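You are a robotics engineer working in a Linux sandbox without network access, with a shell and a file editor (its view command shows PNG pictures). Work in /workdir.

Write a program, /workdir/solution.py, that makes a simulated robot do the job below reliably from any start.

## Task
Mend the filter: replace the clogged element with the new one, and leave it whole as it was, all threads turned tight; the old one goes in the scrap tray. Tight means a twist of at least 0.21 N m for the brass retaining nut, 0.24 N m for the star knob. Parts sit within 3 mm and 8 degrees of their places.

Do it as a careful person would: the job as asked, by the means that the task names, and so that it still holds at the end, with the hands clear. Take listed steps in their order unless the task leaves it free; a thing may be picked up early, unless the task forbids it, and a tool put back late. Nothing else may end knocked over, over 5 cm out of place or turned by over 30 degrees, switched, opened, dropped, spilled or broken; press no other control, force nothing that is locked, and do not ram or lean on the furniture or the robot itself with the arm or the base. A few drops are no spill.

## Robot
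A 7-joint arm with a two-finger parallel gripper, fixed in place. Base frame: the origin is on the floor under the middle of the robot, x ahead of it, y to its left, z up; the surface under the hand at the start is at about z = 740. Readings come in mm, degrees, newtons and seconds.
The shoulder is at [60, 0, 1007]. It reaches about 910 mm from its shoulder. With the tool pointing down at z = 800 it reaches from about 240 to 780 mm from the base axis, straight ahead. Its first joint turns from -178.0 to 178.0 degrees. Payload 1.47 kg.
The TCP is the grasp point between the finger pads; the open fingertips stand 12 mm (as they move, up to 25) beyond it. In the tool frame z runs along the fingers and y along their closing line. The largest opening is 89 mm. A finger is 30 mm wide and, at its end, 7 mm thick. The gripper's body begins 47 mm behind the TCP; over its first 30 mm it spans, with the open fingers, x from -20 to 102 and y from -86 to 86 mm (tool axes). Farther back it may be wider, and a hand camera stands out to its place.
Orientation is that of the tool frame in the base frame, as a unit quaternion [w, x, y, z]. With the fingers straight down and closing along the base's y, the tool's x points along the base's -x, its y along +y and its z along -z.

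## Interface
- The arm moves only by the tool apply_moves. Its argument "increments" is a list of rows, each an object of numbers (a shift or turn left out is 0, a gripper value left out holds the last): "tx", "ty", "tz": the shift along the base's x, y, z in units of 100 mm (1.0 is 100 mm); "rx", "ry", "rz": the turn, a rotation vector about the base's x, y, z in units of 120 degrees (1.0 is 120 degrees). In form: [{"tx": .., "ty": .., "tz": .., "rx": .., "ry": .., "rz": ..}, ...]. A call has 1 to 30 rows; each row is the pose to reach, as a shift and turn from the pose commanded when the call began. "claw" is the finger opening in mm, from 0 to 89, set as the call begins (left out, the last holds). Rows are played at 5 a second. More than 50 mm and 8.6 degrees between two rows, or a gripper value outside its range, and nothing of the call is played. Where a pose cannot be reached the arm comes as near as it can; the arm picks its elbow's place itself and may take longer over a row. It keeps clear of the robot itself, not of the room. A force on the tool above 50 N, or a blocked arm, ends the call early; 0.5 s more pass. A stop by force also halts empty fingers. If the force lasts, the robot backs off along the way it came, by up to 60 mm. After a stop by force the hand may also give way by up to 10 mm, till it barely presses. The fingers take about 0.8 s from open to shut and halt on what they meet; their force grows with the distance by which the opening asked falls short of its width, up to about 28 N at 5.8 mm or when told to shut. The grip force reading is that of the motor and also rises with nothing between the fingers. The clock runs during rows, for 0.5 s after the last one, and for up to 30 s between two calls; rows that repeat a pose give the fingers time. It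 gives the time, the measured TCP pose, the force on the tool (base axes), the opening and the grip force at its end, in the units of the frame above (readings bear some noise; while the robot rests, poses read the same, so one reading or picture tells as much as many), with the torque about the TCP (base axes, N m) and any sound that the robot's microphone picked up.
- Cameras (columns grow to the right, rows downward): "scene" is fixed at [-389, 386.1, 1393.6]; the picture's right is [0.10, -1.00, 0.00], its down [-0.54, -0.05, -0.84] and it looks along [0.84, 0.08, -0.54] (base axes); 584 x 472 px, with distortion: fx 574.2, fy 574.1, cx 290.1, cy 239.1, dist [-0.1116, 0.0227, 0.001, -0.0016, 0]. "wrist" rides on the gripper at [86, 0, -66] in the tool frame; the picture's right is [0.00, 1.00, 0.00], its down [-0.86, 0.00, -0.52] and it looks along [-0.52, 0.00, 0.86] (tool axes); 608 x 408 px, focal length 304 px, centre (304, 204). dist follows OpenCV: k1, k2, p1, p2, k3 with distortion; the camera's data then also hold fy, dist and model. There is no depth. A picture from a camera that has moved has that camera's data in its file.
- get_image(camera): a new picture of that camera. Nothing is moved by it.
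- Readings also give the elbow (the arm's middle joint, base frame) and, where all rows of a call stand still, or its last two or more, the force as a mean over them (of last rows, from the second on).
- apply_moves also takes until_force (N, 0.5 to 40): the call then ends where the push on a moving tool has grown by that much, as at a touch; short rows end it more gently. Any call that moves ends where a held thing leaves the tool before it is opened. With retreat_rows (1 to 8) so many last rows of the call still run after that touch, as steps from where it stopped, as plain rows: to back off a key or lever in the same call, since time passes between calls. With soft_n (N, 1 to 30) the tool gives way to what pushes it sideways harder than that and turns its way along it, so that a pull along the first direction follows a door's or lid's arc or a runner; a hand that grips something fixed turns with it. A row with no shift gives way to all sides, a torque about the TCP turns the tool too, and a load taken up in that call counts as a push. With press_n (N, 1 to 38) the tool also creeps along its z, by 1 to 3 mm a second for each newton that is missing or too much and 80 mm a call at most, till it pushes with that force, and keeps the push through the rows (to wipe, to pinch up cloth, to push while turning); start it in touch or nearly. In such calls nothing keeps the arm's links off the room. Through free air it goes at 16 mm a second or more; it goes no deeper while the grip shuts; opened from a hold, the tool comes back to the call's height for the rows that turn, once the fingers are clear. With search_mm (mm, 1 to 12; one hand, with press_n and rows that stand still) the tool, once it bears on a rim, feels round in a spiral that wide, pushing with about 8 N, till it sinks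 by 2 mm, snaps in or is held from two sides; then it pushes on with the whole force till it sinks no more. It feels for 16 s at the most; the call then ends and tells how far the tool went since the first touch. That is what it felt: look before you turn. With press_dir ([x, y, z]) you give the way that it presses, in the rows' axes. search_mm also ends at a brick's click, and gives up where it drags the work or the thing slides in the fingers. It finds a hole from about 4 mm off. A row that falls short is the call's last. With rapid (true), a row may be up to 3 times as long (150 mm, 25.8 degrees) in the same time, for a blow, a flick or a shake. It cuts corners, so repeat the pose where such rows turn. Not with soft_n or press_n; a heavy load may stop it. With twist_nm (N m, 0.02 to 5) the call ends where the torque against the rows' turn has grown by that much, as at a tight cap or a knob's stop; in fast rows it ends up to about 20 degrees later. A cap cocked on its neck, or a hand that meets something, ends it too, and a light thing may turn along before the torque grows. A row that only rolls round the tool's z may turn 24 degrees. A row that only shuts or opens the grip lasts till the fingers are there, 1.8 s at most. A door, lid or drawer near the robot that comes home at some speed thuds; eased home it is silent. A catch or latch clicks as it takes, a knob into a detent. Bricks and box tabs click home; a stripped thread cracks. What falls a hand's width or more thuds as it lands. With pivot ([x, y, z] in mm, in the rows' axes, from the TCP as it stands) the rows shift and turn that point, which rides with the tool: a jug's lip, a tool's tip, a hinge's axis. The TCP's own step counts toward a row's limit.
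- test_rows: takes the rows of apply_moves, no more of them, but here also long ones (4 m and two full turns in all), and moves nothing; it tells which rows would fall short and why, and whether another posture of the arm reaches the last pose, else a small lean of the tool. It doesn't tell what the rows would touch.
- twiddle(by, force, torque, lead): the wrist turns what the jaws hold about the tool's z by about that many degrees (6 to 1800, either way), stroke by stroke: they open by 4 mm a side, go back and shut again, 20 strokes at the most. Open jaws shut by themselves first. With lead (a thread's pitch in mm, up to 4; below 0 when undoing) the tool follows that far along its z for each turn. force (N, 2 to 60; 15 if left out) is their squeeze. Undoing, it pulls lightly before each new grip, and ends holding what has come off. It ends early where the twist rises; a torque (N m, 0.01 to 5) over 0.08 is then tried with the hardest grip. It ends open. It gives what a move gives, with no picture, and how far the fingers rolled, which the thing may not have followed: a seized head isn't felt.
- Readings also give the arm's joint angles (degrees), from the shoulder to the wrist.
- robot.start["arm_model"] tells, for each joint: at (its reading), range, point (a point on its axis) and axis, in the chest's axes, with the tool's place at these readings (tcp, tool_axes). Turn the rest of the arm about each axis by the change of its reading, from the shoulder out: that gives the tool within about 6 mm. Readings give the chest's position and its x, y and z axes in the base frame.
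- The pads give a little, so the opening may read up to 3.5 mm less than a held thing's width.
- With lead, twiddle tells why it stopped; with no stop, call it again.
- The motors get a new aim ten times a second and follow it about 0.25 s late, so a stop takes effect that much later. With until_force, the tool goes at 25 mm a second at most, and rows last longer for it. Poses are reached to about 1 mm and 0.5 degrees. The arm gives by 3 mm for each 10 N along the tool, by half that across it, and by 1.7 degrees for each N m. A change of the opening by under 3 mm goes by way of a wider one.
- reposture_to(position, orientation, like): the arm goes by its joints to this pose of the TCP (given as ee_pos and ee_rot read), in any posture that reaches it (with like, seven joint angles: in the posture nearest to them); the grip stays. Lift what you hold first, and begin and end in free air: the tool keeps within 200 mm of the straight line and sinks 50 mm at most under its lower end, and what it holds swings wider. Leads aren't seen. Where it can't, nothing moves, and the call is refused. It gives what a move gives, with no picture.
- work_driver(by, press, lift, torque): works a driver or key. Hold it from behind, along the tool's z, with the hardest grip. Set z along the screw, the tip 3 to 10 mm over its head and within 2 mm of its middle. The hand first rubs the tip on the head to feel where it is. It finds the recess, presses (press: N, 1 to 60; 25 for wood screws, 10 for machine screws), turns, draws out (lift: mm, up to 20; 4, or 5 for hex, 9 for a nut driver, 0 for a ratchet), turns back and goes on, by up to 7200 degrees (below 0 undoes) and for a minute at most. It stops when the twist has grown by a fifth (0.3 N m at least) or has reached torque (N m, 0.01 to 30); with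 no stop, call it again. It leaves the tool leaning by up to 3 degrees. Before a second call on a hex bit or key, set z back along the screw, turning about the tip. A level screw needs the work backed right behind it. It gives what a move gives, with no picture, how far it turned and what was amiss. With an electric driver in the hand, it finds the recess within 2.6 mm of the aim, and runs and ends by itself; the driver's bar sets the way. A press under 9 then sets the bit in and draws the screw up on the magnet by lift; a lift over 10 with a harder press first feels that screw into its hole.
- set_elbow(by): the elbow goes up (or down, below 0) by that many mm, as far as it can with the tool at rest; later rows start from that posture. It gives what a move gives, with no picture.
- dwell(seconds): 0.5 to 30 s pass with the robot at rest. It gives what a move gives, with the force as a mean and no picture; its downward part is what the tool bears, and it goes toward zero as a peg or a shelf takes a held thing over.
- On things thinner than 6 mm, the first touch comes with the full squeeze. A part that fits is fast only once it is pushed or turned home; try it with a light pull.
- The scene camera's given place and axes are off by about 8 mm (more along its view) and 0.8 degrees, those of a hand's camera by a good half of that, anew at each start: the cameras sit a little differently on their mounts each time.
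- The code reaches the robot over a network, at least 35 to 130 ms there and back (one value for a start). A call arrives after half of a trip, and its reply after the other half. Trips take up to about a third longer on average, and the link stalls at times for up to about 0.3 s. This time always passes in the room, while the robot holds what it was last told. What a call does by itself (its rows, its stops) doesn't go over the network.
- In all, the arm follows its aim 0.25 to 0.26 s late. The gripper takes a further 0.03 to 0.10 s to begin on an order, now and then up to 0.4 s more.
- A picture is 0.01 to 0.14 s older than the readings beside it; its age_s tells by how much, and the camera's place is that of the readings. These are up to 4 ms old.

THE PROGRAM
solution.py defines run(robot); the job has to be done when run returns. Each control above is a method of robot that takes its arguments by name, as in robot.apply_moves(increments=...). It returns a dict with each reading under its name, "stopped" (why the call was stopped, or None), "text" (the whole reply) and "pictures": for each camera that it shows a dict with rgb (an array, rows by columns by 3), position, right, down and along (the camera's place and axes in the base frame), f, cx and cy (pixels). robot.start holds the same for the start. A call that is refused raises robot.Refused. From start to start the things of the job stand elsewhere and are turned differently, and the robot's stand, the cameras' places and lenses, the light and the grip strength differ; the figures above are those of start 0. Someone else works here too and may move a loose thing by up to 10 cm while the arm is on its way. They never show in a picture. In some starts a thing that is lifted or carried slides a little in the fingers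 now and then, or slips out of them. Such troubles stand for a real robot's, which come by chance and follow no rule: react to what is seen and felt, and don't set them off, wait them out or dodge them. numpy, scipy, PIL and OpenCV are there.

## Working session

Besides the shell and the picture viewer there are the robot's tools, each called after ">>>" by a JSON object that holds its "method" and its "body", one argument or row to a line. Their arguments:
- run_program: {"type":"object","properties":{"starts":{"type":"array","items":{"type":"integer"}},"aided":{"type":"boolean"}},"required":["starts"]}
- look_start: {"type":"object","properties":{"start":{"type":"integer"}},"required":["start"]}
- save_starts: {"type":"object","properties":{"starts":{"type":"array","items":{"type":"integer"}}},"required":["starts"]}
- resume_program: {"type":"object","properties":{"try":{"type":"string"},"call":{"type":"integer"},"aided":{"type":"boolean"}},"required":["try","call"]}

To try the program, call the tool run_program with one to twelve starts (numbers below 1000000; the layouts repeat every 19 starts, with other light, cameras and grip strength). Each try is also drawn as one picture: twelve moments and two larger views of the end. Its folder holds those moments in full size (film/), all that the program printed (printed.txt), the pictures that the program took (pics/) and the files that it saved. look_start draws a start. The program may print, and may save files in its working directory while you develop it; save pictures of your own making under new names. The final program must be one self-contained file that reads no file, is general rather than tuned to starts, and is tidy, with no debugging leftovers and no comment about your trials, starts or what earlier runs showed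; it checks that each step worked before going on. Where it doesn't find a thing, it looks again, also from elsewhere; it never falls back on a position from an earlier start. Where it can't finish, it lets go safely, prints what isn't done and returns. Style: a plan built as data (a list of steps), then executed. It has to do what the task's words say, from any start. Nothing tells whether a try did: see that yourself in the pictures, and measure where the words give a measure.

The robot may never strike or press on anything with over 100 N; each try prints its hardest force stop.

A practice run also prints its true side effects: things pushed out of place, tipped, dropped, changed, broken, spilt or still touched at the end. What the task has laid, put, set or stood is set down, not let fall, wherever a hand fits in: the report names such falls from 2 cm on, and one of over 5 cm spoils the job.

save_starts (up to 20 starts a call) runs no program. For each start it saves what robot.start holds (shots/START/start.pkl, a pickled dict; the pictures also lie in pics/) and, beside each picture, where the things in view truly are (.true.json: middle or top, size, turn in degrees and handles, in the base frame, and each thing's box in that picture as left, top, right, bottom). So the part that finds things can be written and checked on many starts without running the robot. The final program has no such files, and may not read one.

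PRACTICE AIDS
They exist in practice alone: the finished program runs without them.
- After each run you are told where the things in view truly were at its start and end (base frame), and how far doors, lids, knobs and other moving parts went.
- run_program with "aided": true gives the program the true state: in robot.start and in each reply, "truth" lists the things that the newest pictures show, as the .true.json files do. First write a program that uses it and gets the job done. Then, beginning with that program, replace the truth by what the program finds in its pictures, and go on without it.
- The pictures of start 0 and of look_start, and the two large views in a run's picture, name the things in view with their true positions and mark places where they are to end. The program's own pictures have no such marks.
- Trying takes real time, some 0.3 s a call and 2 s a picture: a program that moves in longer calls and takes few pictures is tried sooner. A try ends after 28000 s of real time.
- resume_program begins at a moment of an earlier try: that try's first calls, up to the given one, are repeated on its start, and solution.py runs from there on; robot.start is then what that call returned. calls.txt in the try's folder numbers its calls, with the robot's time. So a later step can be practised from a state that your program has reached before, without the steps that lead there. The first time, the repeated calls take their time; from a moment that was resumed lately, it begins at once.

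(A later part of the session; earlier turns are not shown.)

View /workdir/my/v.png

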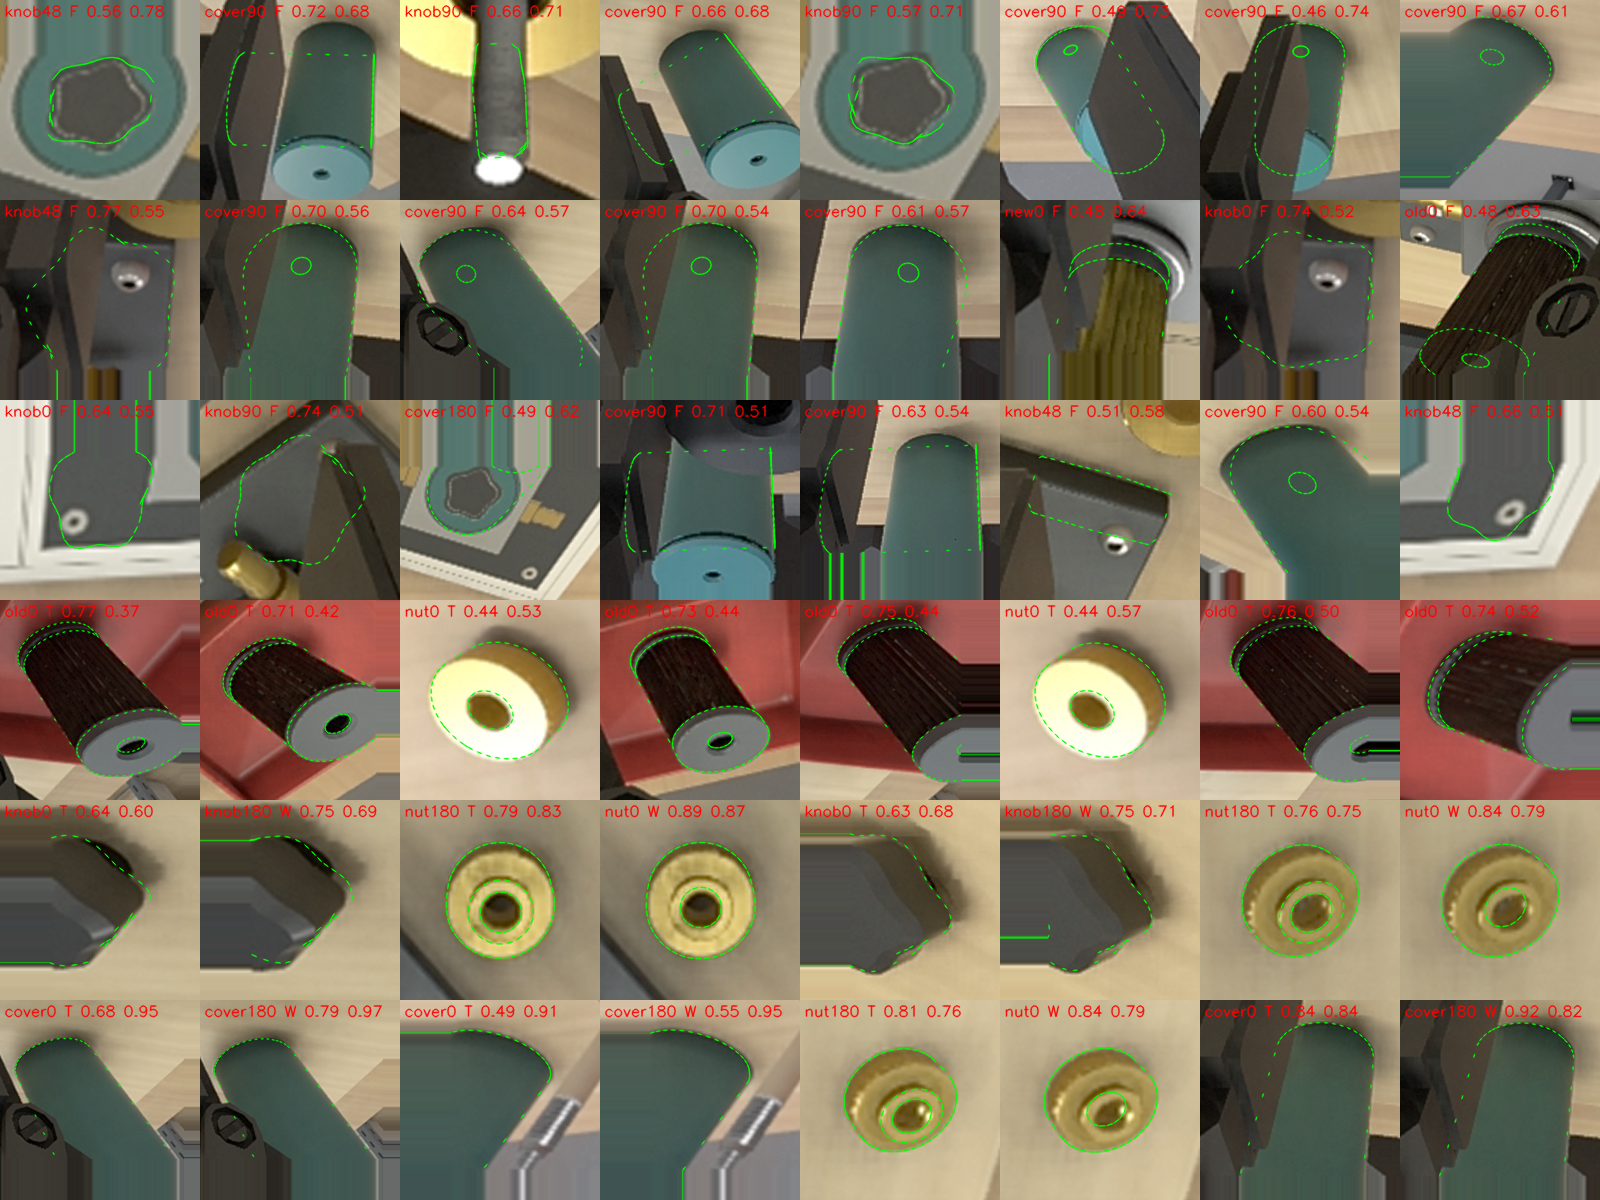

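```bash
cd /workdir; ls; wc -l my/*.py; cat my/build.sh; cat my/p1_motion.py
```

```text
__pycache__
my
pics
runs
shots
solution.py
start0
    27 my/an1.py
    29 my/an2.py
    19 my/an3.py
    18 my/cand.py
    46 my/col.py
    72 my/dev_tail.py
    68 my/devlib.py
     6 my/ed.py
    51 my/mock.py
    16 my/mont.py
   301 my/p1_motion.py
   200 my/p2_vision.py
   298 my/p3_world.py
   570 my/p4_job.py
    18 my/reg.py
    23 my/rlib.py
    13 my/show.py
    10 my/show2.py
    13 my/summ.py
     7 my/sv.py
    20 my/t1.py
    10 my/t10.py
    10 my/t11.py
    21 my/t12.py
    14 my/t13.py
    26 my/t2.py
    46 my/t3.py
    29 my/t4.py
     9 my/t5.py
     7 my/t6.py
    14 my/t7.py
    29 my/t8.py
    26 my/t9.py
    19 my/tlib.py
     4 my/tr.py
  2089 total
#!/bin/bash
cd /workdir; cat my/p1_motion.py my/p2_vision.py my/p3_world.py my/p4_job.py > solution.py
[ "$1" = final ] || cat my/dev_tail.py $1 >> solution.py
python3 -m py_compile solution.py && wc -l solution.py
"""Change the element of the coolant filter.

All lengths are in mm and all angles in degrees, in the robot's base frame unless said otherwise.
"""
from copy import copy
from dataclasses import dataclass
from itertools import product

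import cv2
import numpy as np
from scipy.spatial.transform import Rotation

# ---------------------------------------------------------------------------------------------
# Geometry
# ---------------------------------------------------------------------------------------------

UP = np.array([0.0, 0.0, 1.0])
TOOL_DOWN = np.diag([-1.0, 1.0, -1.0])
SHOULDER = np.array([60.0, 0.0, 1007.0])


class Trouble(Exception):
    """A step could not be done."""


def unit(v):
    return v / np.maximum(np.linalg.norm(v, axis=-1, keepdims=True), 1e-9)


def turn(vector):
    """The rotation matrix of a rotation vector."""
    return Rotation.from_rotvec(np.array(vector, float), degrees=True).as_matrix()


def turn_vector(matrix):
    return Rotation.from_matrix(matrix).as_rotvec(degrees=True)


def swing(a, b):
    """The shortest rotation, as a vector, that takes direction a to direction b."""
    cross = np.cross(a, b)
    return unit(cross) * np.degrees(np.arctan2(np.linalg.norm(cross), a @ b))


def angle_between(a, b):
    return np.degrees(np.arccos(np.clip(a @ b, -1, 1)))


def heading(v):
    return np.degrees(np.arctan2(v[1], v[0]))


def direction(angle):
    return np.array([np.cos(np.radians(angle)), np.sin(np.radians(angle)), 0.0])


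def wrap(angle):
    return (angle + 180) % 360 - 180


def at_height(p, z):
    return np.array([p[0], p[1], z], float)


def level_distance(a, b):
    return np.hypot(a[0] - b[0], a[1] - b[1])


@dataclass
class Pose:
    """A position and a rotation matrix; many poses at once have shapes (n, 1, 3) and (n, 3, 3)."""
    p: np.ndarray
    R: np.ndarray

    @staticmethod
    def of(vector):
        """From six numbers, or rows of six: a shift and a rotation vector."""
        vector = np.asarray(vector, float)
        return Pose(vector[:3] if vector.ndim == 1 else vector[:, None, :3], turn(vector[..., 3:]))

    def __getitem__(self, i):
        return Pose(self.p[i, 0] if np.isscalar(i) else self.p[i], self.R[i])

    def __matmul__(self, other):
        return Pose(self.to_world(other.p), self.R @ other.R)

    def inverse(self):
        return Pose(-self.p @ self.R, self.R.swapaxes(-1, -2))

    def to_world(self, points):
        return points @ self.R.swapaxes(-1, -2) + self.p

    def to_local(self, points):
        return (points - self.p) @ self.R

    def shifted(self, by):
        return Pose(self.p + by, self.R)

    def at_height(self, z):
        return Pose(at_height(self.p, z), self.R)

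    def backed(self, by):
        return self.shifted(-by * self.axis)

    @property
    def axis(self):
        return self.R[..., 2]


def tool_pose(p, facing, pitch=0.0):
    """The tool with its camera side towards the heading `facing`; `pitch` raises that side."""
    return Pose(np.array(p, float), turn(UP * (facing + 180)) @ TOOL_DOWN @ turn([0, pitch, 0]))


def outward(p):
    """The heading from the shoulder to p. A tool facing this way has its wrist at mid-range."""
    return heading(p - SHOULDER)


def attitude(pose, wrist=0.0):
    """A tool's orientation as (facing, lean about x, lean about y), with the facing unwrapped
    to the value that puts the last joint nearest to `wrist`."""
    lean = swing(-UP, pose.axis)
    middle = outward(pose.p) - wrist
    facing = middle + wrap(heading(turn(-lean) @ pose.R[:, 0]) - middle)
    return np.array([facing, lean[0], lean[1]])


def wrist_angle(pose):
    return outward(pose.p) - attitude(pose)[0]


def wrist_centre(pose):
    flange = pose.p - 247 * pose.axis
    away = flange - SHOULDER - 150 * UP
    return flange - 76 * unit(away - (away @ pose.axis) * pose.axis)


def stretch(pose):
    return np.linalg.norm(wrist_centre(pose) - SHOULDER)


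def within_reach(pose):
    return 250 < stretch(pose) < 628 and abs(wrist_angle(pose)) < 125


def fingertip(gap):
    """How far the fingertips stand beyond the TCP."""
    return 25 - 13 * (gap / 89) ** 2.2


def finger_hulls(gap):
    tip = fingertip(gap) + 1
    return [np.array([(x, side * (gap / 2 + y), z) for x in (-15.5, 15.5)
                      for y, z in ((-0.5, tip), (8, tip), (-0.5, tip - 60), (26, tip - 60))]) for side in (-1, 1)]


def hand_spheres(gaps):
    """Spheres (x, y, z, radius) in the tool's frame that stand for the hand at these openings."""
    spheres = [(x, side * (gap / 2 + y), fingertip(gap) - back, radius) for gap in gaps for side in (-1, 1)
               for x in (-15, 0, 15) for y, back, radius in ((0, 0, 0), (7, 0, 0), (0, 12, 0), (7, 12, 1), (7, 26, 5))]
    spheres += [(0, side * (max(gaps) * share + y), z, 16) for side in (-1, 1)
                for share, y, z in ((0.5, 12, -25), (0.3, 44, -52))]
    spheres += [(x, y, -62, 15) for x in (-15, 15) for y in (-28, 0, 28)]
    spheres += [(-44, 0, -76, 21), (-44, 0, -106, 21), (55, 0, -75, 16), (88, 0, -64, 20)]
    return np.array(spheres + [(0, 0, z, 47) for z in (-100, -140, -180, -240)], float)


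def forearm_spheres(pose):
    """Spheres in the base frame along the forearm, with the elbow up."""
    wrist = wrist_centre(pose)
    span, inward = stretch(pose), unit(SHOULDER - wrist)
    along = np.clip((351 ** 2 - 298 ** 2 + span ** 2) / (2 * span), -350, 350)
    to_elbow = along * inward + np.sqrt(351 ** 2 - along ** 2) * unit(UP - inward[2] * inward)
    return np.array([[*(wrist + s * to_elbow), 62] for s in (0, 0.15, 0.3, 0.5)])


# ---------------------------------------------------------------------------------------------
# The arm
# ---------------------------------------------------------------------------------------------

class Arm:
    """Moves to absolute poses. Rows count from the commanded pose, so that is kept in `aim`."""

    def __init__(self, robot):
        self.robot = robot
        self.state = robot.start
        self.reset_aim()

    @property
    def pose(self):
        w, x, y, z = self.state["ee_rot"]
        return Pose(np.array(self.state["ee_pos"], float), Rotation.from_quat([x, y, z, w]).as_matrix())

    @property
    def gap(self):
        return self.state["finger_gap"]

    @property
    def force(self):
        return np.array(self.state.get("mean force", self.state["ft_force"]), float)

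    @property
    def twist(self):
        return self.state["wrist_torque"][2]

    def rows(self, poses):
        return [self.row(q.p - self.aim.p, turn_vector(q.R @ self.aim.R.T)) for q in poses]

    @staticmethod
    def row(shift, rotation):
        values = np.concatenate([np.asarray(shift) / 100, np.asarray(rotation) / 120])
        return dict(zip(("tx", "ty", "tz", "rx", "ry", "rz"), map(float, values)))

    def path(self, goals, step):
        """Poses, one a row, along straight legs through the goals; each leg eases in and out."""
        p, a = self.aim.p, attitude(self.aim, self.state["joint angles"][6])
        poses = []
        for goal in goals:
            b = attitude(goal)
            angle = np.hypot(b[0] - a[0], np.linalg.norm(b[1:] - a[1:]))
            size = max(np.linalg.norm(goal.p - p) / step, angle / 7.5)
            n = int(np.ceil(size)) + (2 if size > 1 and step > 10 else 0)
            i = np.arange(n) + 0.5
            pace = np.minimum(1, np.minimum(i, n - i) / 2) if step > 10 else np.ones(n)
            for s in np.cumsum(pace) / max(pace.sum(), 1e-9):
                facing, *lean = a + s * (b - a)
                poses.append(Pose(p + s * (goal.p - p), turn([*lean, 0]) @ tool_pose(p, facing).R))
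            p, a = goal.p, b
        return poses

    def move(self, *goals, step=40.0, settle=0, **options):
        """Go through the goals. Returns why the move was stopped, or None."""
        poses = self.path(goals, step)
        poses += [poses[-1] if poses else self.aim] * max(settle, 0 if poses else 1)
        while poses:
            n = 1
            while n < min(30, len(poses)) and np.linalg.norm(turn_vector(poses[n].R @ self.aim.R.T)) < 165:
                n += 1
            batch, poses = poses[:n], poses[n:]
            self.state = self.robot.apply_moves(increments=self.rows(batch), **options)
            if self.state["stopped"]:
                self.recover_aim([self.aim] + batch)
                return self.state["stopped"]
            self.aim = batch[-1]
        if "press_n" in options:
            self.reset_aim()
        elif settle >= 2:
            self.correct_aim()
        return None

    def reset_aim(self):
        self.aim, self.aim_samples = self.pose, 1

    def recover_aim(self, poses):
        """After a stop the aim lies on the rows' line if the reply says so, else at the tool."""
        here = self.pose
        if "row's line" not in self.state["stopped"]:
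            self.reset_aim()
            return
        marks = []
        for a, b in zip(poses, poses[1:]):
            leg = b.p - a.p
            s = np.clip((here.p - a.p) @ leg / max(leg @ leg, 1e-9), 0, 1)
            marks.append(Pose(a.p + s * leg, turn(s * turn_vector(b.R @ a.R.T)) @ a.R))
        self.aim = min(marks, key=lambda q: np.linalg.norm(q.p - here.p)
                       + np.linalg.norm(turn_vector(q.R @ here.R.T)))

    def correct_aim(self):
        """At rest in free air the tool scatters about the commanded pose: average that in."""
        here = self.pose
        if np.linalg.norm(self.force[:2]) > 2.5:
            return
        self.aim_samples = min(self.aim_samples + 1, 6)
        gain = 1.0 if np.linalg.norm(here.p - self.aim.p) > 5 else 1 / self.aim_samples
        self.aim = Pose(self.aim.p + gain * (here.p - self.aim.p),
                        turn(gain * turn_vector(here.R @ self.aim.R.T)) @ self.aim.R)

    def grip(self, opening):
        self.state = self.robot.apply_moves(increments=[self.row([0] * 3, [0] * 3)], claw=float(opening))
        return self.gap

    def roll(self, angle, rise=0.0, pace=22.0, **options):
        """Turn about the tool's own axis, anticlockwise from above, by `pace` degrees a row."""
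        n = int(np.ceil(abs(angle) / pace))
        vector = -self.aim.axis * angle
        self.state = self.robot.apply_moves(
            increments=[self.row(UP * rise * s, vector * s) for s in np.arange(1, n + 1) / n], **options)
        if self.state["stopped"] or "press_n" in options:
            self.reset_aim()
        else:
            self.aim = Pose(self.aim.p + UP * rise, turn(vector) @ self.aim.R)
        return self.state["stopped"]

    def straighten(self, pose):
        """Go by the joints to a pose in free air, in the posture with the elbow on top."""
        x, y, z, w = Rotation.from_matrix(pose.R).as_quat()
        like = [outward(pose.p), 0, 0, 95, 0, 85, wrist_angle(pose)]
        self.state = self.robot.reposture_to(position=pose.p.tolist(), orientation=[w, x, y, z],
                                             like=[float(angle) for angle in like])
        self.reset_aim()
```

```bash
cd /workdir; cat my/p2_vision.py
```

```text
# ---------------------------------------------------------------------------------------------
# Pictures, and fitting solids to them
# ---------------------------------------------------------------------------------------------

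def ramp(x, zero, one):
    return np.clip((x - zero) / (one - zero), 0, 1)


def camera_pose(picture):
    axes = np.array([picture["right"], picture["down"], picture["along"]], float).T
    return Pose(np.array(picture["position"], float), Rotation.from_matrix(axes).as_matrix())


def lookup(image, pixels):
    """Interpolated values of an image at an array of pixels."""
    flat = np.clip(pixels, -10, 5000).astype(np.float32).reshape(-1, pixels.shape[-2], 2)
    values = cv2.remap(image, flat, None, cv2.INTER_LINEAR)
    return values.reshape(pixels.shape[:-1] + image.shape[2:])


class View:
    """A picture with its camera's pose. Colours are judged against the wood that it shows."""

    def __init__(self, picture, camera, tool=None):
        self.camera, self.tool = camera, tool
        self.focal = np.array([picture["f"], picture.get("fy", picture["f"])])
        self.centre = np.array([picture["cx"], picture["cy"]])
        self.distortion = picture.get("dist", (0, 0))[:2]
        r, g, b = cv2.split(np.log(cv2.GaussianBlur(picture["rgb"].astype(np.float32), (0, 0), 0.7) + 10))
        light, warm, green = (r + g + b) / 3, r - b, g - r
        wood = (light > np.median(light) - 0.2) & (abs(warm - 0.48) < 0.25) & (abs(green + 0.17) < 0.13)
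        if wood.mean() < 0.01:
            wood = light >= np.median(light)
        light, warm, green = (x - np.median(x[wood]) for x in (light, warm, green))
        self.tone = np.dstack([light, 1.5 * warm, 1.5 * green])
        cool = ramp(warm, -0.12, -0.24)
        neutral = cool * ramp(green, 0.33, 0.24)
        glare = ramp(light, 0.12, 0.25) * ramp(warm + 2 * green, 0.05, 0.18)
        self.colours = {
            "wood": ramp(abs(warm), 0.28, 0.16) * ramp(abs(green), 0.2, 0.12),
            "grey": neutral * ramp(light, 0.15, -0.15),
            "paper": neutral * ramp(light, -0.45, -0.2),
            "cool": cool,
            "teal": ramp(green + 0.38 * warm, 0.035, 0.09) * ramp(green, 0.08, 0.16),
            "yellow": np.maximum(ramp(warm, 0.15, 0.32) * ramp(green, -0.4, -0.28), glare),
            "red": ramp(green, -0.3, -0.45),
            "dark": ramp(light, -0.5, -0.9) * ramp(warm, 0.5, 0.35) * ramp(abs(green + 0.12), 0.45, 0.34),
        }
        self.clear = np.zeros_like(light)
        self.clear[3:-3, 3:-3] = 1

    def pixels(self, points):
        """Project points given in the camera's frame."""
        flat = points[..., :2] / np.maximum(points[..., 2:], 1)
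        k1, k2 = self.distortion
        if k1:
            r2 = np.minimum((flat ** 2).sum(-1, keepdims=True), 1)
            flat = flat * (1 + k1 * r2 + k2 * r2 ** 2)
        return flat * self.focal + self.centre

    def without(self, bodies):
        """This view, less what is hidden by the convex bodies with these corners."""
        view = copy(self)
        view.clear = self.clear.copy()
        for points in bodies:
            corners = self.pixels(self.camera.to_local(points)).round().astype(np.int32)
            cv2.fillConvexPoly(view.clear, cv2.convexHull(corners), 0)
        return view

    def colour(self, names):
        return np.max([self.colours[name] for name in set(names)], axis=0)

    def contrast(self, own, pixels, across):
        """How strong an edge of a thing with the colour map `own` is at the pixels."""
        a, b = pixels - across, pixels + across
        step = np.linalg.norm(lookup(self.tone, a) - lookup(self.tone, b), axis=-1)
        return step * np.maximum(lookup(own, a), lookup(own, b))


def circle(radius, n=40, lobes=0.0):
    angle = np.arange(n) * 2 * np.pi / n
    return (radius - lobes * (1 + np.cos(5 * angle)) / 2)[:, None] * np.c_[np.cos(angle), np.sin(angle)]


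def rectangle(length, width, n=12):
    corners = np.array([[1, -1], [1, 1], [-1, 1], [-1, -1], [1, -1]]) * [length / 2, width / 2]
    return np.concatenate([np.linspace(a, b, n, endpoint=False) for a, b in zip(corners, corners[1:])])


class Solid:
    """A nearly convex body as sample points on its faces and edges.

    `profile` lists, from foot to top, the scale of the outline, its height and the colour of the
    band that starts there. `rings` are further visible circles: radius, height, and the way that
    they face (1 up, -1 down, 0 outward). Only those edges count that have one of its colours,
    or else the `backdrop`, on one side.
    """

    def __init__(self, outline, profile, rings=(), backdrop=None):
        levels, bands = [], []
        for (s0, z0, colour), (s1, z1, _) in zip(profile, profile[1:]):
            n = max(1, round(abs(z1 - z0) / 12))
            levels += list(np.linspace((s0, z0), (s1, z1), n, endpoint=False))
            bands += [colour] * n
        grid = np.array([np.c_[outline * s, np.full(len(outline), z)] for s, z in levels + [profile[-1][:2]]])
        around = np.roll(grid, -1, 1) - grid
        middles = grid + around / 2
        areas = np.cross((around[1:] + around[:-1]) / 2, np.diff(middles, axis=0))
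        self.faces, self.areas = ((middles[1:] + middles[:-1]) / 2).reshape(-1, 3), areas.reshape(-1, 3)
        self.colours = np.repeat(bands, len(outline))
        self.border = [backdrop] if backdrop else bands
        edges = [(middles[1:-1], around[1:-1], areas[:-1], areas[1:]),
                 ((grid[1:] + grid[:-1]) / 2, np.diff(grid, axis=0), np.roll(areas, 1, 1), areas)]
        edges = np.concatenate([np.stack(e, -2).reshape(-1, 4, 3) for e in edges])
        edges = edges[np.linalg.norm(unit(edges[:, 2]) - unit(edges[:, 3]), axis=1) > 0.01]
        for radius, z, way in rings:
            n = int(np.clip(2 * radius, 16, 40))
            ring = np.c_[circle(radius, n), np.full(n, z)]
            along = np.cross(UP, ring) * 2 * np.pi / n
            normal = np.tile(way * UP, (n, 1)) if way else ring * [1, 1, 0]
            edges = np.concatenate([edges, np.stack([ring, along, normal, 0 * ring], 1)])
        self.points, self.along, self.left, self.right = edges.swapaxes(0, 1)

    def contour(self, view, relative):
        """For poses in the camera's frame: the visible edges' numbers, pixels, normals and lengths."""
        eye = relative.inverse().p
        left, right = (eye @ n.T > (self.points * n).sum(1) for n in (self.left, self.right))
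        seen = (left != right).reshape(eye.shape[:-2] + (-1,))
        which = np.argsort(~seen, axis=-1, kind="stable")[..., :seen.sum(-1).max()]
        pixels = view.pixels(relative.to_world(self.points[which]))
        along = view.pixels(relative.to_world(self.points[which] + 0.1 * self.along[which])) - pixels
        lengths = 10 * np.linalg.norm(along, axis=-1) * np.take_along_axis(seen, which, -1)
        return which, pixels, unit(along[..., ::-1] * [1, -1]), lengths

    def match(self, view, poses, slack):
        """For many poses: how well the picture shows this body there (0 to 1), give or take
        `slack`. A body that is mostly out of sight matches badly."""
        relative = view.camera.inverse() @ poses
        _, pixels, normals, lengths = self.contour(view, relative)
        width = np.maximum(1.2, (1 + slack) * view.focal[0] / np.linalg.norm(relative.p, axis=-1, keepdims=True))
        contrast = view.contrast(view.colour(self.border), pixels, normals * width)
        lengths = lengths * lookup(view.clear, pixels)
        edge = (lengths * np.tanh(contrast / 0.45)).sum(1) / (lengths.sum(1) + 5)
        pixels = view.pixels(relative.to_world(self.faces))
        areas = np.maximum(relative.inverse().p[:, 0] @ self.areas.T - (self.faces * self.areas).sum(1), 0)
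        open_areas = areas * lookup(view.clear, pixels)
        fill = 1.0
        for colour in set(self.colours):
            band = open_areas * (self.colours == colour)
            right = (band * lookup(view.colours[colour], pixels)).sum(1) / (band.sum(1) + 1e-6)
            fill *= (0.05 + 0.95 * right) ** (band.sum(1) / (open_areas.sum(1) + 1e-6))
        return edge * fill * ramp(open_areas.sum(1) / (areas.sum(1) + 1e-6), 0, 0.6)


def climb(score, seeds, spread, rounds=5, keep=10, brood=25):
    """Random search for the best row of numbers, starting from the best seeds. `score` takes rows
    and a coarseness that falls from 1 as the search narrows. Returns that row and its score."""
    random = np.random.default_rng(0)
    rows = np.array(seeds, float)
    for i in range(rounds + 1):
        coarseness = 0.65 ** i
        values = np.concatenate([score(rows[k:k + 400], coarseness) for k in range(0, len(rows), 400)])
        best = rows[np.argsort(-values)[:keep]]
        young = np.repeat(best, brood, 0)
        rows = np.concatenate([best, young + random.normal(size=young.shape) * spread * coarseness])
    return best[0], values.max()


def fit_edges(solids, views, relative, spread, reaches=(4, 3, 2)):
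    """Lay the solids' contours on the pictures' edges. `relative(x, view)` gives the solids' pose in
    a camera's frame; x is expected within `spread` of zero. Returns x and the share that fits."""
    x, spread = np.zeros(len(spread)), np.array(spread, float)
    for reach in reaches:
        offsets = np.arange(-reach, reach + 0.01, 0.2)
        marks = []
        for view in views:
            for solid in solids:
                which, pixels, normals, lengths = solid.contour(view, relative(x, view))
                if len(which) == 0:
                    continue
                lines = pixels[:, None] + offsets[:, None] * normals[:, None]
                contrast = view.contrast(view.colour(solid.border), lines, normals[:, None])
                peak = (contrast * (1 - 0.3 * (offsets / reach) ** 2)).argmax(1)
                weight = np.minimum(lengths / 4, 1) * lookup(view.clear, lines).min(1)
                trust = ramp(contrast.max(1), 0.04, 0.3) * (abs(offsets[peak]) < reach - 0.1)
                marks.append((view, solid.points[which], lines[np.arange(len(peak)), peak], normals, weight, trust))

        def misses(y):
            return np.concatenate([((view.pixels(relative(y, view).to_world(points)) - edge) * normals).sum(1)
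                                   for view, points, edge, normals, _, _ in marks])

        weight, trust = (np.concatenate([mark[i] for mark in marks]) for i in (4, 5))
        for _ in range(4):
            miss = misses(x)
            slopes = np.array([misses(x + 0.01 * step) - miss for step in np.diag(spread)]).T / 0.01
            w = weight * trust / (1 + (miss / (0.3 * reach)) ** 2)
            x -= spread * np.linalg.solve(slopes.T * w @ slopes + np.eye(len(x)), slopes.T * w @ miss + x / spread)
    return x, (weight * (trust > 0.1) * (abs(misses(x)) < 1.2)).sum() / (weight.sum() + 1e-6)
```

```bash
cd /workdir; cat my/p3_world.py
```

```text
# ---------------------------------------------------------------------------------------------
# The things of the job. Heights count from the kit board's top.
# ---------------------------------------------------------------------------------------------

TABLE = -18
ROD_TIP = 142
PLATE = Solid(rectangle(150, 110), [(0.7, 0, "grey"), (1, 0, "grey"), (1, 9.5, "grey"), (0.7, 9.5, None)],
              backdrop="wood")
TRAY = Solid(rectangle(119, 119), [(0, 0, "red"), (1, 0, "red"), (1, 30, "red"), (0.6, 30, "red"), (0, 30, None)])
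HOUSING = Solid(circle(28.7), [(0.9, 32, "teal"), (1, 32, "teal"), (1, 120.2, "teal"), (0.95, 122, "teal"),
                               (0.6, 122, None)])


@dataclass(eq=False)
class Thing:
    """Something loose. Its pose is that of the middle of its foot, with z along its axis."""
    name: str
    solid: Solid
    hull: tuple                 # (radius, height) of the rims that it can rest on
    tilts: tuple = (0,)         # of its axis when it rests
    period: int = 0             # the turn about its axis after which it looks the same; 0 if round
    pose: Pose = None

    @property
    def radius(self):
        return max(r for r, _ in self.hull)

    @property
    def height(self):
        return max(z for _, z in self.hull)

    @property
    def middle(self):
        return UP * self.height / 2

    @property
    def centre(self):
        return self.pose.to_world(self.middle)

    @property
    def tilt(self):
        return angle_between(self.pose.axis, UP)

    def corners(self, pose):
        """Points a little outside its surface."""
        return pose.to_world(self.solid.points + 1.5 * unit(self.solid.points - self.middle))

    def stature(self, tilt):
        """How high its centre is over the surface when it rests at this tilt."""
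        sin, cos = abs(np.sin(np.radians(tilt))), np.cos(np.radians(tilt))
        return max(r * sin + (self.height / 2 - z) * cos for r, z in self.hull)


@dataclass(eq=False)
class Part(Thing):
    """A part of the filter. All of them go over its centre rod."""
    width: float = 0            # between the jaws
    pinch: float = 0            # where on its axis the pads bear
    seat: float = 0             # height of its foot when fitted
    pitch: float = 0            # of its thread
    tight: float = 0            # the least twist, N m
    reversible: bool = False

    @property
    def thread_start(self):
        return self.seat + 6 * self.pitch

    def either_way(self):
        """The poses that stand for how it lies."""
        flipped = self.pose @ Pose.of([0, 0, self.height, 0, 180, 0])
        return [self.pose, flipped] if self.reversible else [self.pose]


def element(name, paper):
    solid = Solid(circle(19.9), [(0.35, 0, "grey"), (1, 0, "grey"), (1, 4, paper), (1, 52, "grey"),
                                 (1, 56, "grey"), (0.35, 56, None)],
                  [(5.2, 54, 1), (5.2, 2, -1), (20, 52, 0), (19.6, 6, 0)])
    return Part(name, solid, ((20, 0), (20, 56)), (0, 90), width=39.5, pinch=49, seat=38, reversible=True)


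def make_parts():
    knob = Solid(circle(18.6, lobes=3.4), [(0.5, 9, "grey"), (1, 9, "dark"), (1, 20.3, "grey"), (0.87, 23, "grey"),
                                           (0, 23, None)], [(8, 0, -1), (3.5, 0, -1)])
    cover = Solid(circle(28.7), [(0.9, 0, "teal"), (1, 0, "teal"), (1, 88.2, "teal"), (0.95, 90, "cool"),
                                 (0.17, 90, None)], [(4.9, 90, 1), (26, 0, -1)])
    nut = Solid(circle(16.1), [(0.6, 5, "yellow"), (0.96, 5, "yellow"), (1, 5.7, "yellow"), (1, 16.3, "yellow"),
                               (0.96, 17, "yellow"), (0.38, 17, None)], [(6, 17, 1), (9.5, 0, -1), (6, 0, -1)])
    return {
        "knob": Part("star knob", knob, ((8, 0), (16, 9), (16, 23)), (0, 48, 90, 180), 72,
                     width=34.3, pinch=14, seat=122, pitch=1.0, tight=0.24),
        "cover": Part("cover", cover, ((29, 0), (29, 90)), (0, 90, 180), width=58, pinch=66, seat=32),
        "nut": Part("retaining nut", nut, ((9.5, 0), (16, 5), (16, 17)), (0, 90, 180),
                    width=31, pinch=14.5, seat=94, pitch=1.5, tight=0.21),
        "old": element("clogged element", "dark"),
        "new": element("new element", "yellow"),
    }


class Block:
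    """An obstacle: a rectangle with rounded corners, drawn out along its pose's z. Distances to it
    count `leeway` times, so that the fingers may come close to the surface they work on."""

    def __init__(self, pose, size, height, radius=0.0, leeway=1.0, bears=True):
        self.pose, self.height, self.radius, self.leeway, self.bears = pose, height, radius, leeway, bears
        self.half = np.array(size) / 2
        self.bulky = radius + self.half.min() > 10

    def level_gap(self, points):
        side = abs(self.pose.to_local(points)[..., :2]) - self.half
        return np.linalg.norm(np.maximum(side, 0), axis=-1) + np.minimum(side.max(-1), 0) - self.radius

    def gap(self, points):
        level = self.level_gap(points)
        upward = abs((points - self.pose.p) @ self.pose.axis - self.height / 2) - self.height / 2
        return np.where((level > 0) & (upward > 0), np.hypot(level, upward), np.maximum(level, upward))


class Bench:
    """The work place as last seen. Its frame lies on the kit board where the filter was found, with
    x along the board and y away from the robot."""

    def __init__(self, frame, parts):
        self.frame, self.parts = frame, parts
        self.filter = Thing("filter", PLATE, ((55, 0), (55, 9.5)), period=180, pose=frame)
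        self.tray = Thing("scrap tray", TRAY, ((60, 0), (60, 30)), period=90)
        self.ground = [Block(self.at(0, 0, TABLE - 50), (4000, 4000), 50, leeway=6),
                       Block(self.at(0, 20, TABLE), (540, 300), -TABLE, leeway=6)]
        self.neighbours = [Block(self.at(-650, 100, TABLE), (600, 500), 28, bears=False),
                           Block(self.at(-730, 100, TABLE), (600, 500), 120, bears=False)]
        self.leaflet = []

    def at(self, x, y, z):
        return self.frame @ Pose.of([x, y, z, 0, 0, 0])

    def height_of(self, p):
        return p[2] - self.frame.p[2]

    def rod(self, height):
        """The point of the filter's rod at this height."""
        return at_height(self.filter.pose.p, self.frame.p[2] + height)

    def on_rod(self, thing):
        return thing in self.parts and thing.pose is not None and level_distance(thing.centre, self.rod(0)) < 6

    def in_tray(self, part):
        return abs(self.tray.pose.to_local(part.centre)[:2]).max() < 50

    def put(self, thing, pose):
        """Note a thing's new pose. What is on the filter's rod goes along with the filter."""
        for part in self.parts:
            if thing is self.filter and self.on_rod(part):
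                part.pose = part.pose.shifted(at_height(pose.p - thing.pose.p, 0))
        thing.pose = pose

    def obstacles(self, but=None):
        """What stands in the way of the hand, or of the thing `but`."""
        blocks = self.ground + self.neighbours + self.leaflet
        if but in (self.filter, self.tray):
            return blocks
        plate = self.filter.pose
        blocks += [Block(plate, (150, 110), 10, leeway=4), Block(plate, (70, 70), 32, leeway=2),
                   Block(plate, (130, 14), 29, leeway=2, bears=False), Block(plate, (0, 0), ROD_TIP, 6, bears=False)]
        for part in self.parts:
            if part is not but and part.pose is not None:
                blocks.append(Block(part.pose, (0, 0), part.height, part.radius, bears=self.on_rod(part)))
        if self.tray.pose is not None:
            blocks.append(Block(self.tray.pose, (120, 120), 4, leeway=6))
            for side in range(4):
                wall = self.tray.pose @ Pose.of([*58 * direction(90 * side), 0, 0, 90 * side])
                blocks.append(Block(wall, (4, 120), 30, leeway=2, bears=False))
        return blocks

    def floor(self, points, but=None):
        """The height of the surface under the points."""
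        return np.max([np.where(b.level_gap(points) < 0, b.pose.p[2] + b.height, 0)
                       for b in self.obstacles(but) if b.bears], axis=0)

    def clearance(self, points, radii=0.0, but=None):
        return min(((b.gap(points) - radii) * b.leeway).min() for b in self.obstacles(but))

    def resting(self, thing, rows, tilt):
        """The poses of a thing at rest, from rows of x, y and heading."""
        centres = np.c_[rows[:, :2], np.zeros(len(rows))]
        centres[:, 2] = self.floor(centres, thing) + thing.stature(tilt)
        R = turn(UP * rows[:, 2:]) @ turn([0, tilt, 0])
        return Pose((centres - R @ thing.middle)[:, None], R)

    def grid(self, xs, ys):
        return self.frame.to_world(np.array([(x, y, 0.0) for x in xs for y in ys]))

    def free_spots(self, part):
        """Places on the board, best first: roomy, near the filter and in easy reach."""
        spots = self.grid(range(-225, 226, 25), range(-90, 131, 22))
        reach = np.linalg.norm((spots - SHOULDER)[:, :2], axis=1)
        cost = 0.2 * np.linalg.norm(spots - self.rod(0), axis=1) + np.maximum(abs(reach - 480) - 110, 0)
        for block in self.obstacles(part)[len(self.ground):]:
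            room = block.gap(spots + UP * 8) - part.radius
            wanted = 35 + max(part.height, min(block.height, 90)) / np.sqrt(block.leeway)
            cost += np.where(room < 15, np.inf, np.maximum(wanted - room, 0) ** 2 / 50)
        return [spots[i] for i in np.argsort(cost) if np.isfinite(cost[i])]

    # -- Finding things in pictures

    def mark_leaflet(self, views):
        """Add the leaflet to the obstacles. It leans back from the line where paper meets wood."""
        def lines(rows):
            return Pose.of(np.c_[rows[:, :2], np.tile([self.frame.p[2] + TABLE, 0, 0], (len(rows), 1)), rows[:, 2]])

        def score(rows, coarse):
            def seen(view, colour, behind):
                points = lines(rows).to_world(np.array([(x, behind, 0) for x in range(-205, 206, 10)]))
                return lookup(view.colours[colour] * view.clear, view.pixels(view.camera.to_local(points)))
            d = 3 + 12 * coarse
            return np.max([seen(v, "paper", d) * seen(v, "wood", -d) - seen(v, "wood", d) / 2 for v in views],
                          axis=0).mean(1)

        along = heading(self.frame.R[:, 0])
        seeds = [(x, y, along + h) for x, y, _ in self.grid(range(-200, 201, 50), range(150, 400, 12))
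                 for h in range(-30, 31, 5)]
        row, value = climb(score, seeds, (25, 25, 3), brood=60)
        if value > 0.15:
            sheet = lines(row[None])[0] @ Pose.of([0, 0, 0, 54, 0, 0]) @ Pose.of([0, 165, -200, 0, 0, 0])
            self.leaflet = [Block(sheet, (430, 330), 200, bears=False)]

    def in_the_open(self, view, thing):
        """The view less what is known to cover part of the thing."""
        if thing is self.filter:
            head = np.array(list(product((-38, 38), (-38, 38), (10, 33))))
            ports = np.array(list(product((-66, 66), (-8, 8), (14, 30))))
            bodies = [thing.pose.to_world(head), thing.pose.to_world(ports)]
            return view.without(bodies + [part.corners(part.pose) for part in self.parts if self.on_rod(part)])
        return view

    def agreement(self, thing, poses, view, slack):
        """How well the view shows the thing at each of the poses that have room and are in sight."""
        centres, blocks = poses.to_world(thing.middle[None]), self.obstacles(thing)
        room = np.min([b.gap(centres)[:, 0] for b in blocks], axis=0) > min(map(thing.stature, thing.tilts)) - 2
        sight = centres + unit(view.camera.p - centres) * np.arange(0, 200, 20)[:, None]
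        free = np.min([b.gap(sight).min(1) for b in blocks if b.height > 30 and b.bulky], axis=0) > 0
        return thing.solid.match(view, poses, slack) * room * free

    def search(self, thing, view, spots, spacing):
        """The likeliest pose near any of the spots for each way that a thing can rest."""
        tint = view.colour(thing.solid.colours) * view.clear
        for tilt in thing.tilts:
            period = 360 if tilt % 180 else thing.period
            headings = list(np.arange(0, period, min(24, period / 5))) if period else [0]
            centres = self.resting(thing, spots, tilt).to_world(thing.middle[None])
            around = centres + np.c_[circle(0.6 * thing.radius, 6), np.zeros(6)]
            likely = lookup(tint, view.pixels(view.camera.to_local(around))).mean(1) > 0.45
            seeds = [(x, y, h) for x, y, _ in spots[likely] for h in headings]
            if seeds:
                row, score = climb(
                    lambda rows, coarse: self.agreement(thing, self.resting(thing, rows, tilt), view, spacing * coarse),
                    seeds, (spacing / 2, spacing / 2, 8 if period else 0))
                yield self.resting(thing, row[None], tilt)[0], score

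    def search_rod(self, part, view):
        """The likeliest pose of a part on the rod."""
        def poses(rows):
            zero = np.zeros((len(rows), 2))
            return Pose.of(np.c_[zero, np.maximum(rows[:, 0], part.seat), zero, rows[:, 1]]).shifted(self.rod(0))

        seeds = [(z, spin) for z in range(int(part.seat), ROD_TIP + 2, 3) for spin in range(0, part.period + 1, 12)]
        row, score = climb(lambda rows, coarse: part.solid.match(view, poses(rows), 3 * coarse),
                           seeds, (1.5, 6 if part.period else 0))
        yield poses(row[None])[0], score

    def refine(self, thing, pose, view):
        """Fit a thing that rests close to this pose to the picture's edges."""
        def moved(x):
            centre = pose.to_world(thing.middle)
            return Pose.of([*(centre + x[:3]), 0, 0, x[3]]) @ pose.shifted(-centre)
        x, _ = fit_edges([thing.solid], [view], lambda x, _: view.camera.inverse() @ moved(x), (2, 2, 0.3, 3))
        return moved(x)


def find_housing(view, spots, spacing):
    """The bench frame that best explains a teal can on a dark plate on wood, and its score."""
    def frames(rows):
        return Pose.of(np.c_[rows[:, :2], np.tile([spots[0, 2], 0, 0], (len(rows), 1)), rows[:, 2]])

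    def share(colour, points):
        return lookup(view.colours[colour] * view.clear, view.pixels(view.camera.to_local(points))).mean(1)

    def score(rows, coarse):
        can, plate = (solid.match(view, frames(rows), spacing * coarse) for solid in (HOUSING, PLATE))
        wood = share("wood", frames(rows).to_world(np.c_[rectangle(180, 140, 6), np.zeros(24)]))
        return np.sqrt(can * plate) * wood

    teal = share("teal", spots[:, None] + np.c_[circle(15, 6), np.tile([70, 110], 3)])
    seeds = [(p[0], p[1], outward(p) - 90 + h) for p in spots[teal > 0.4] for h in range(-75, 76, 15)]
    if not seeds:
        return None, 0.0
    row, value = climb(score, seeds, (spacing / 2, spacing / 2, 6))
    return frames(row[None])[0], value
```

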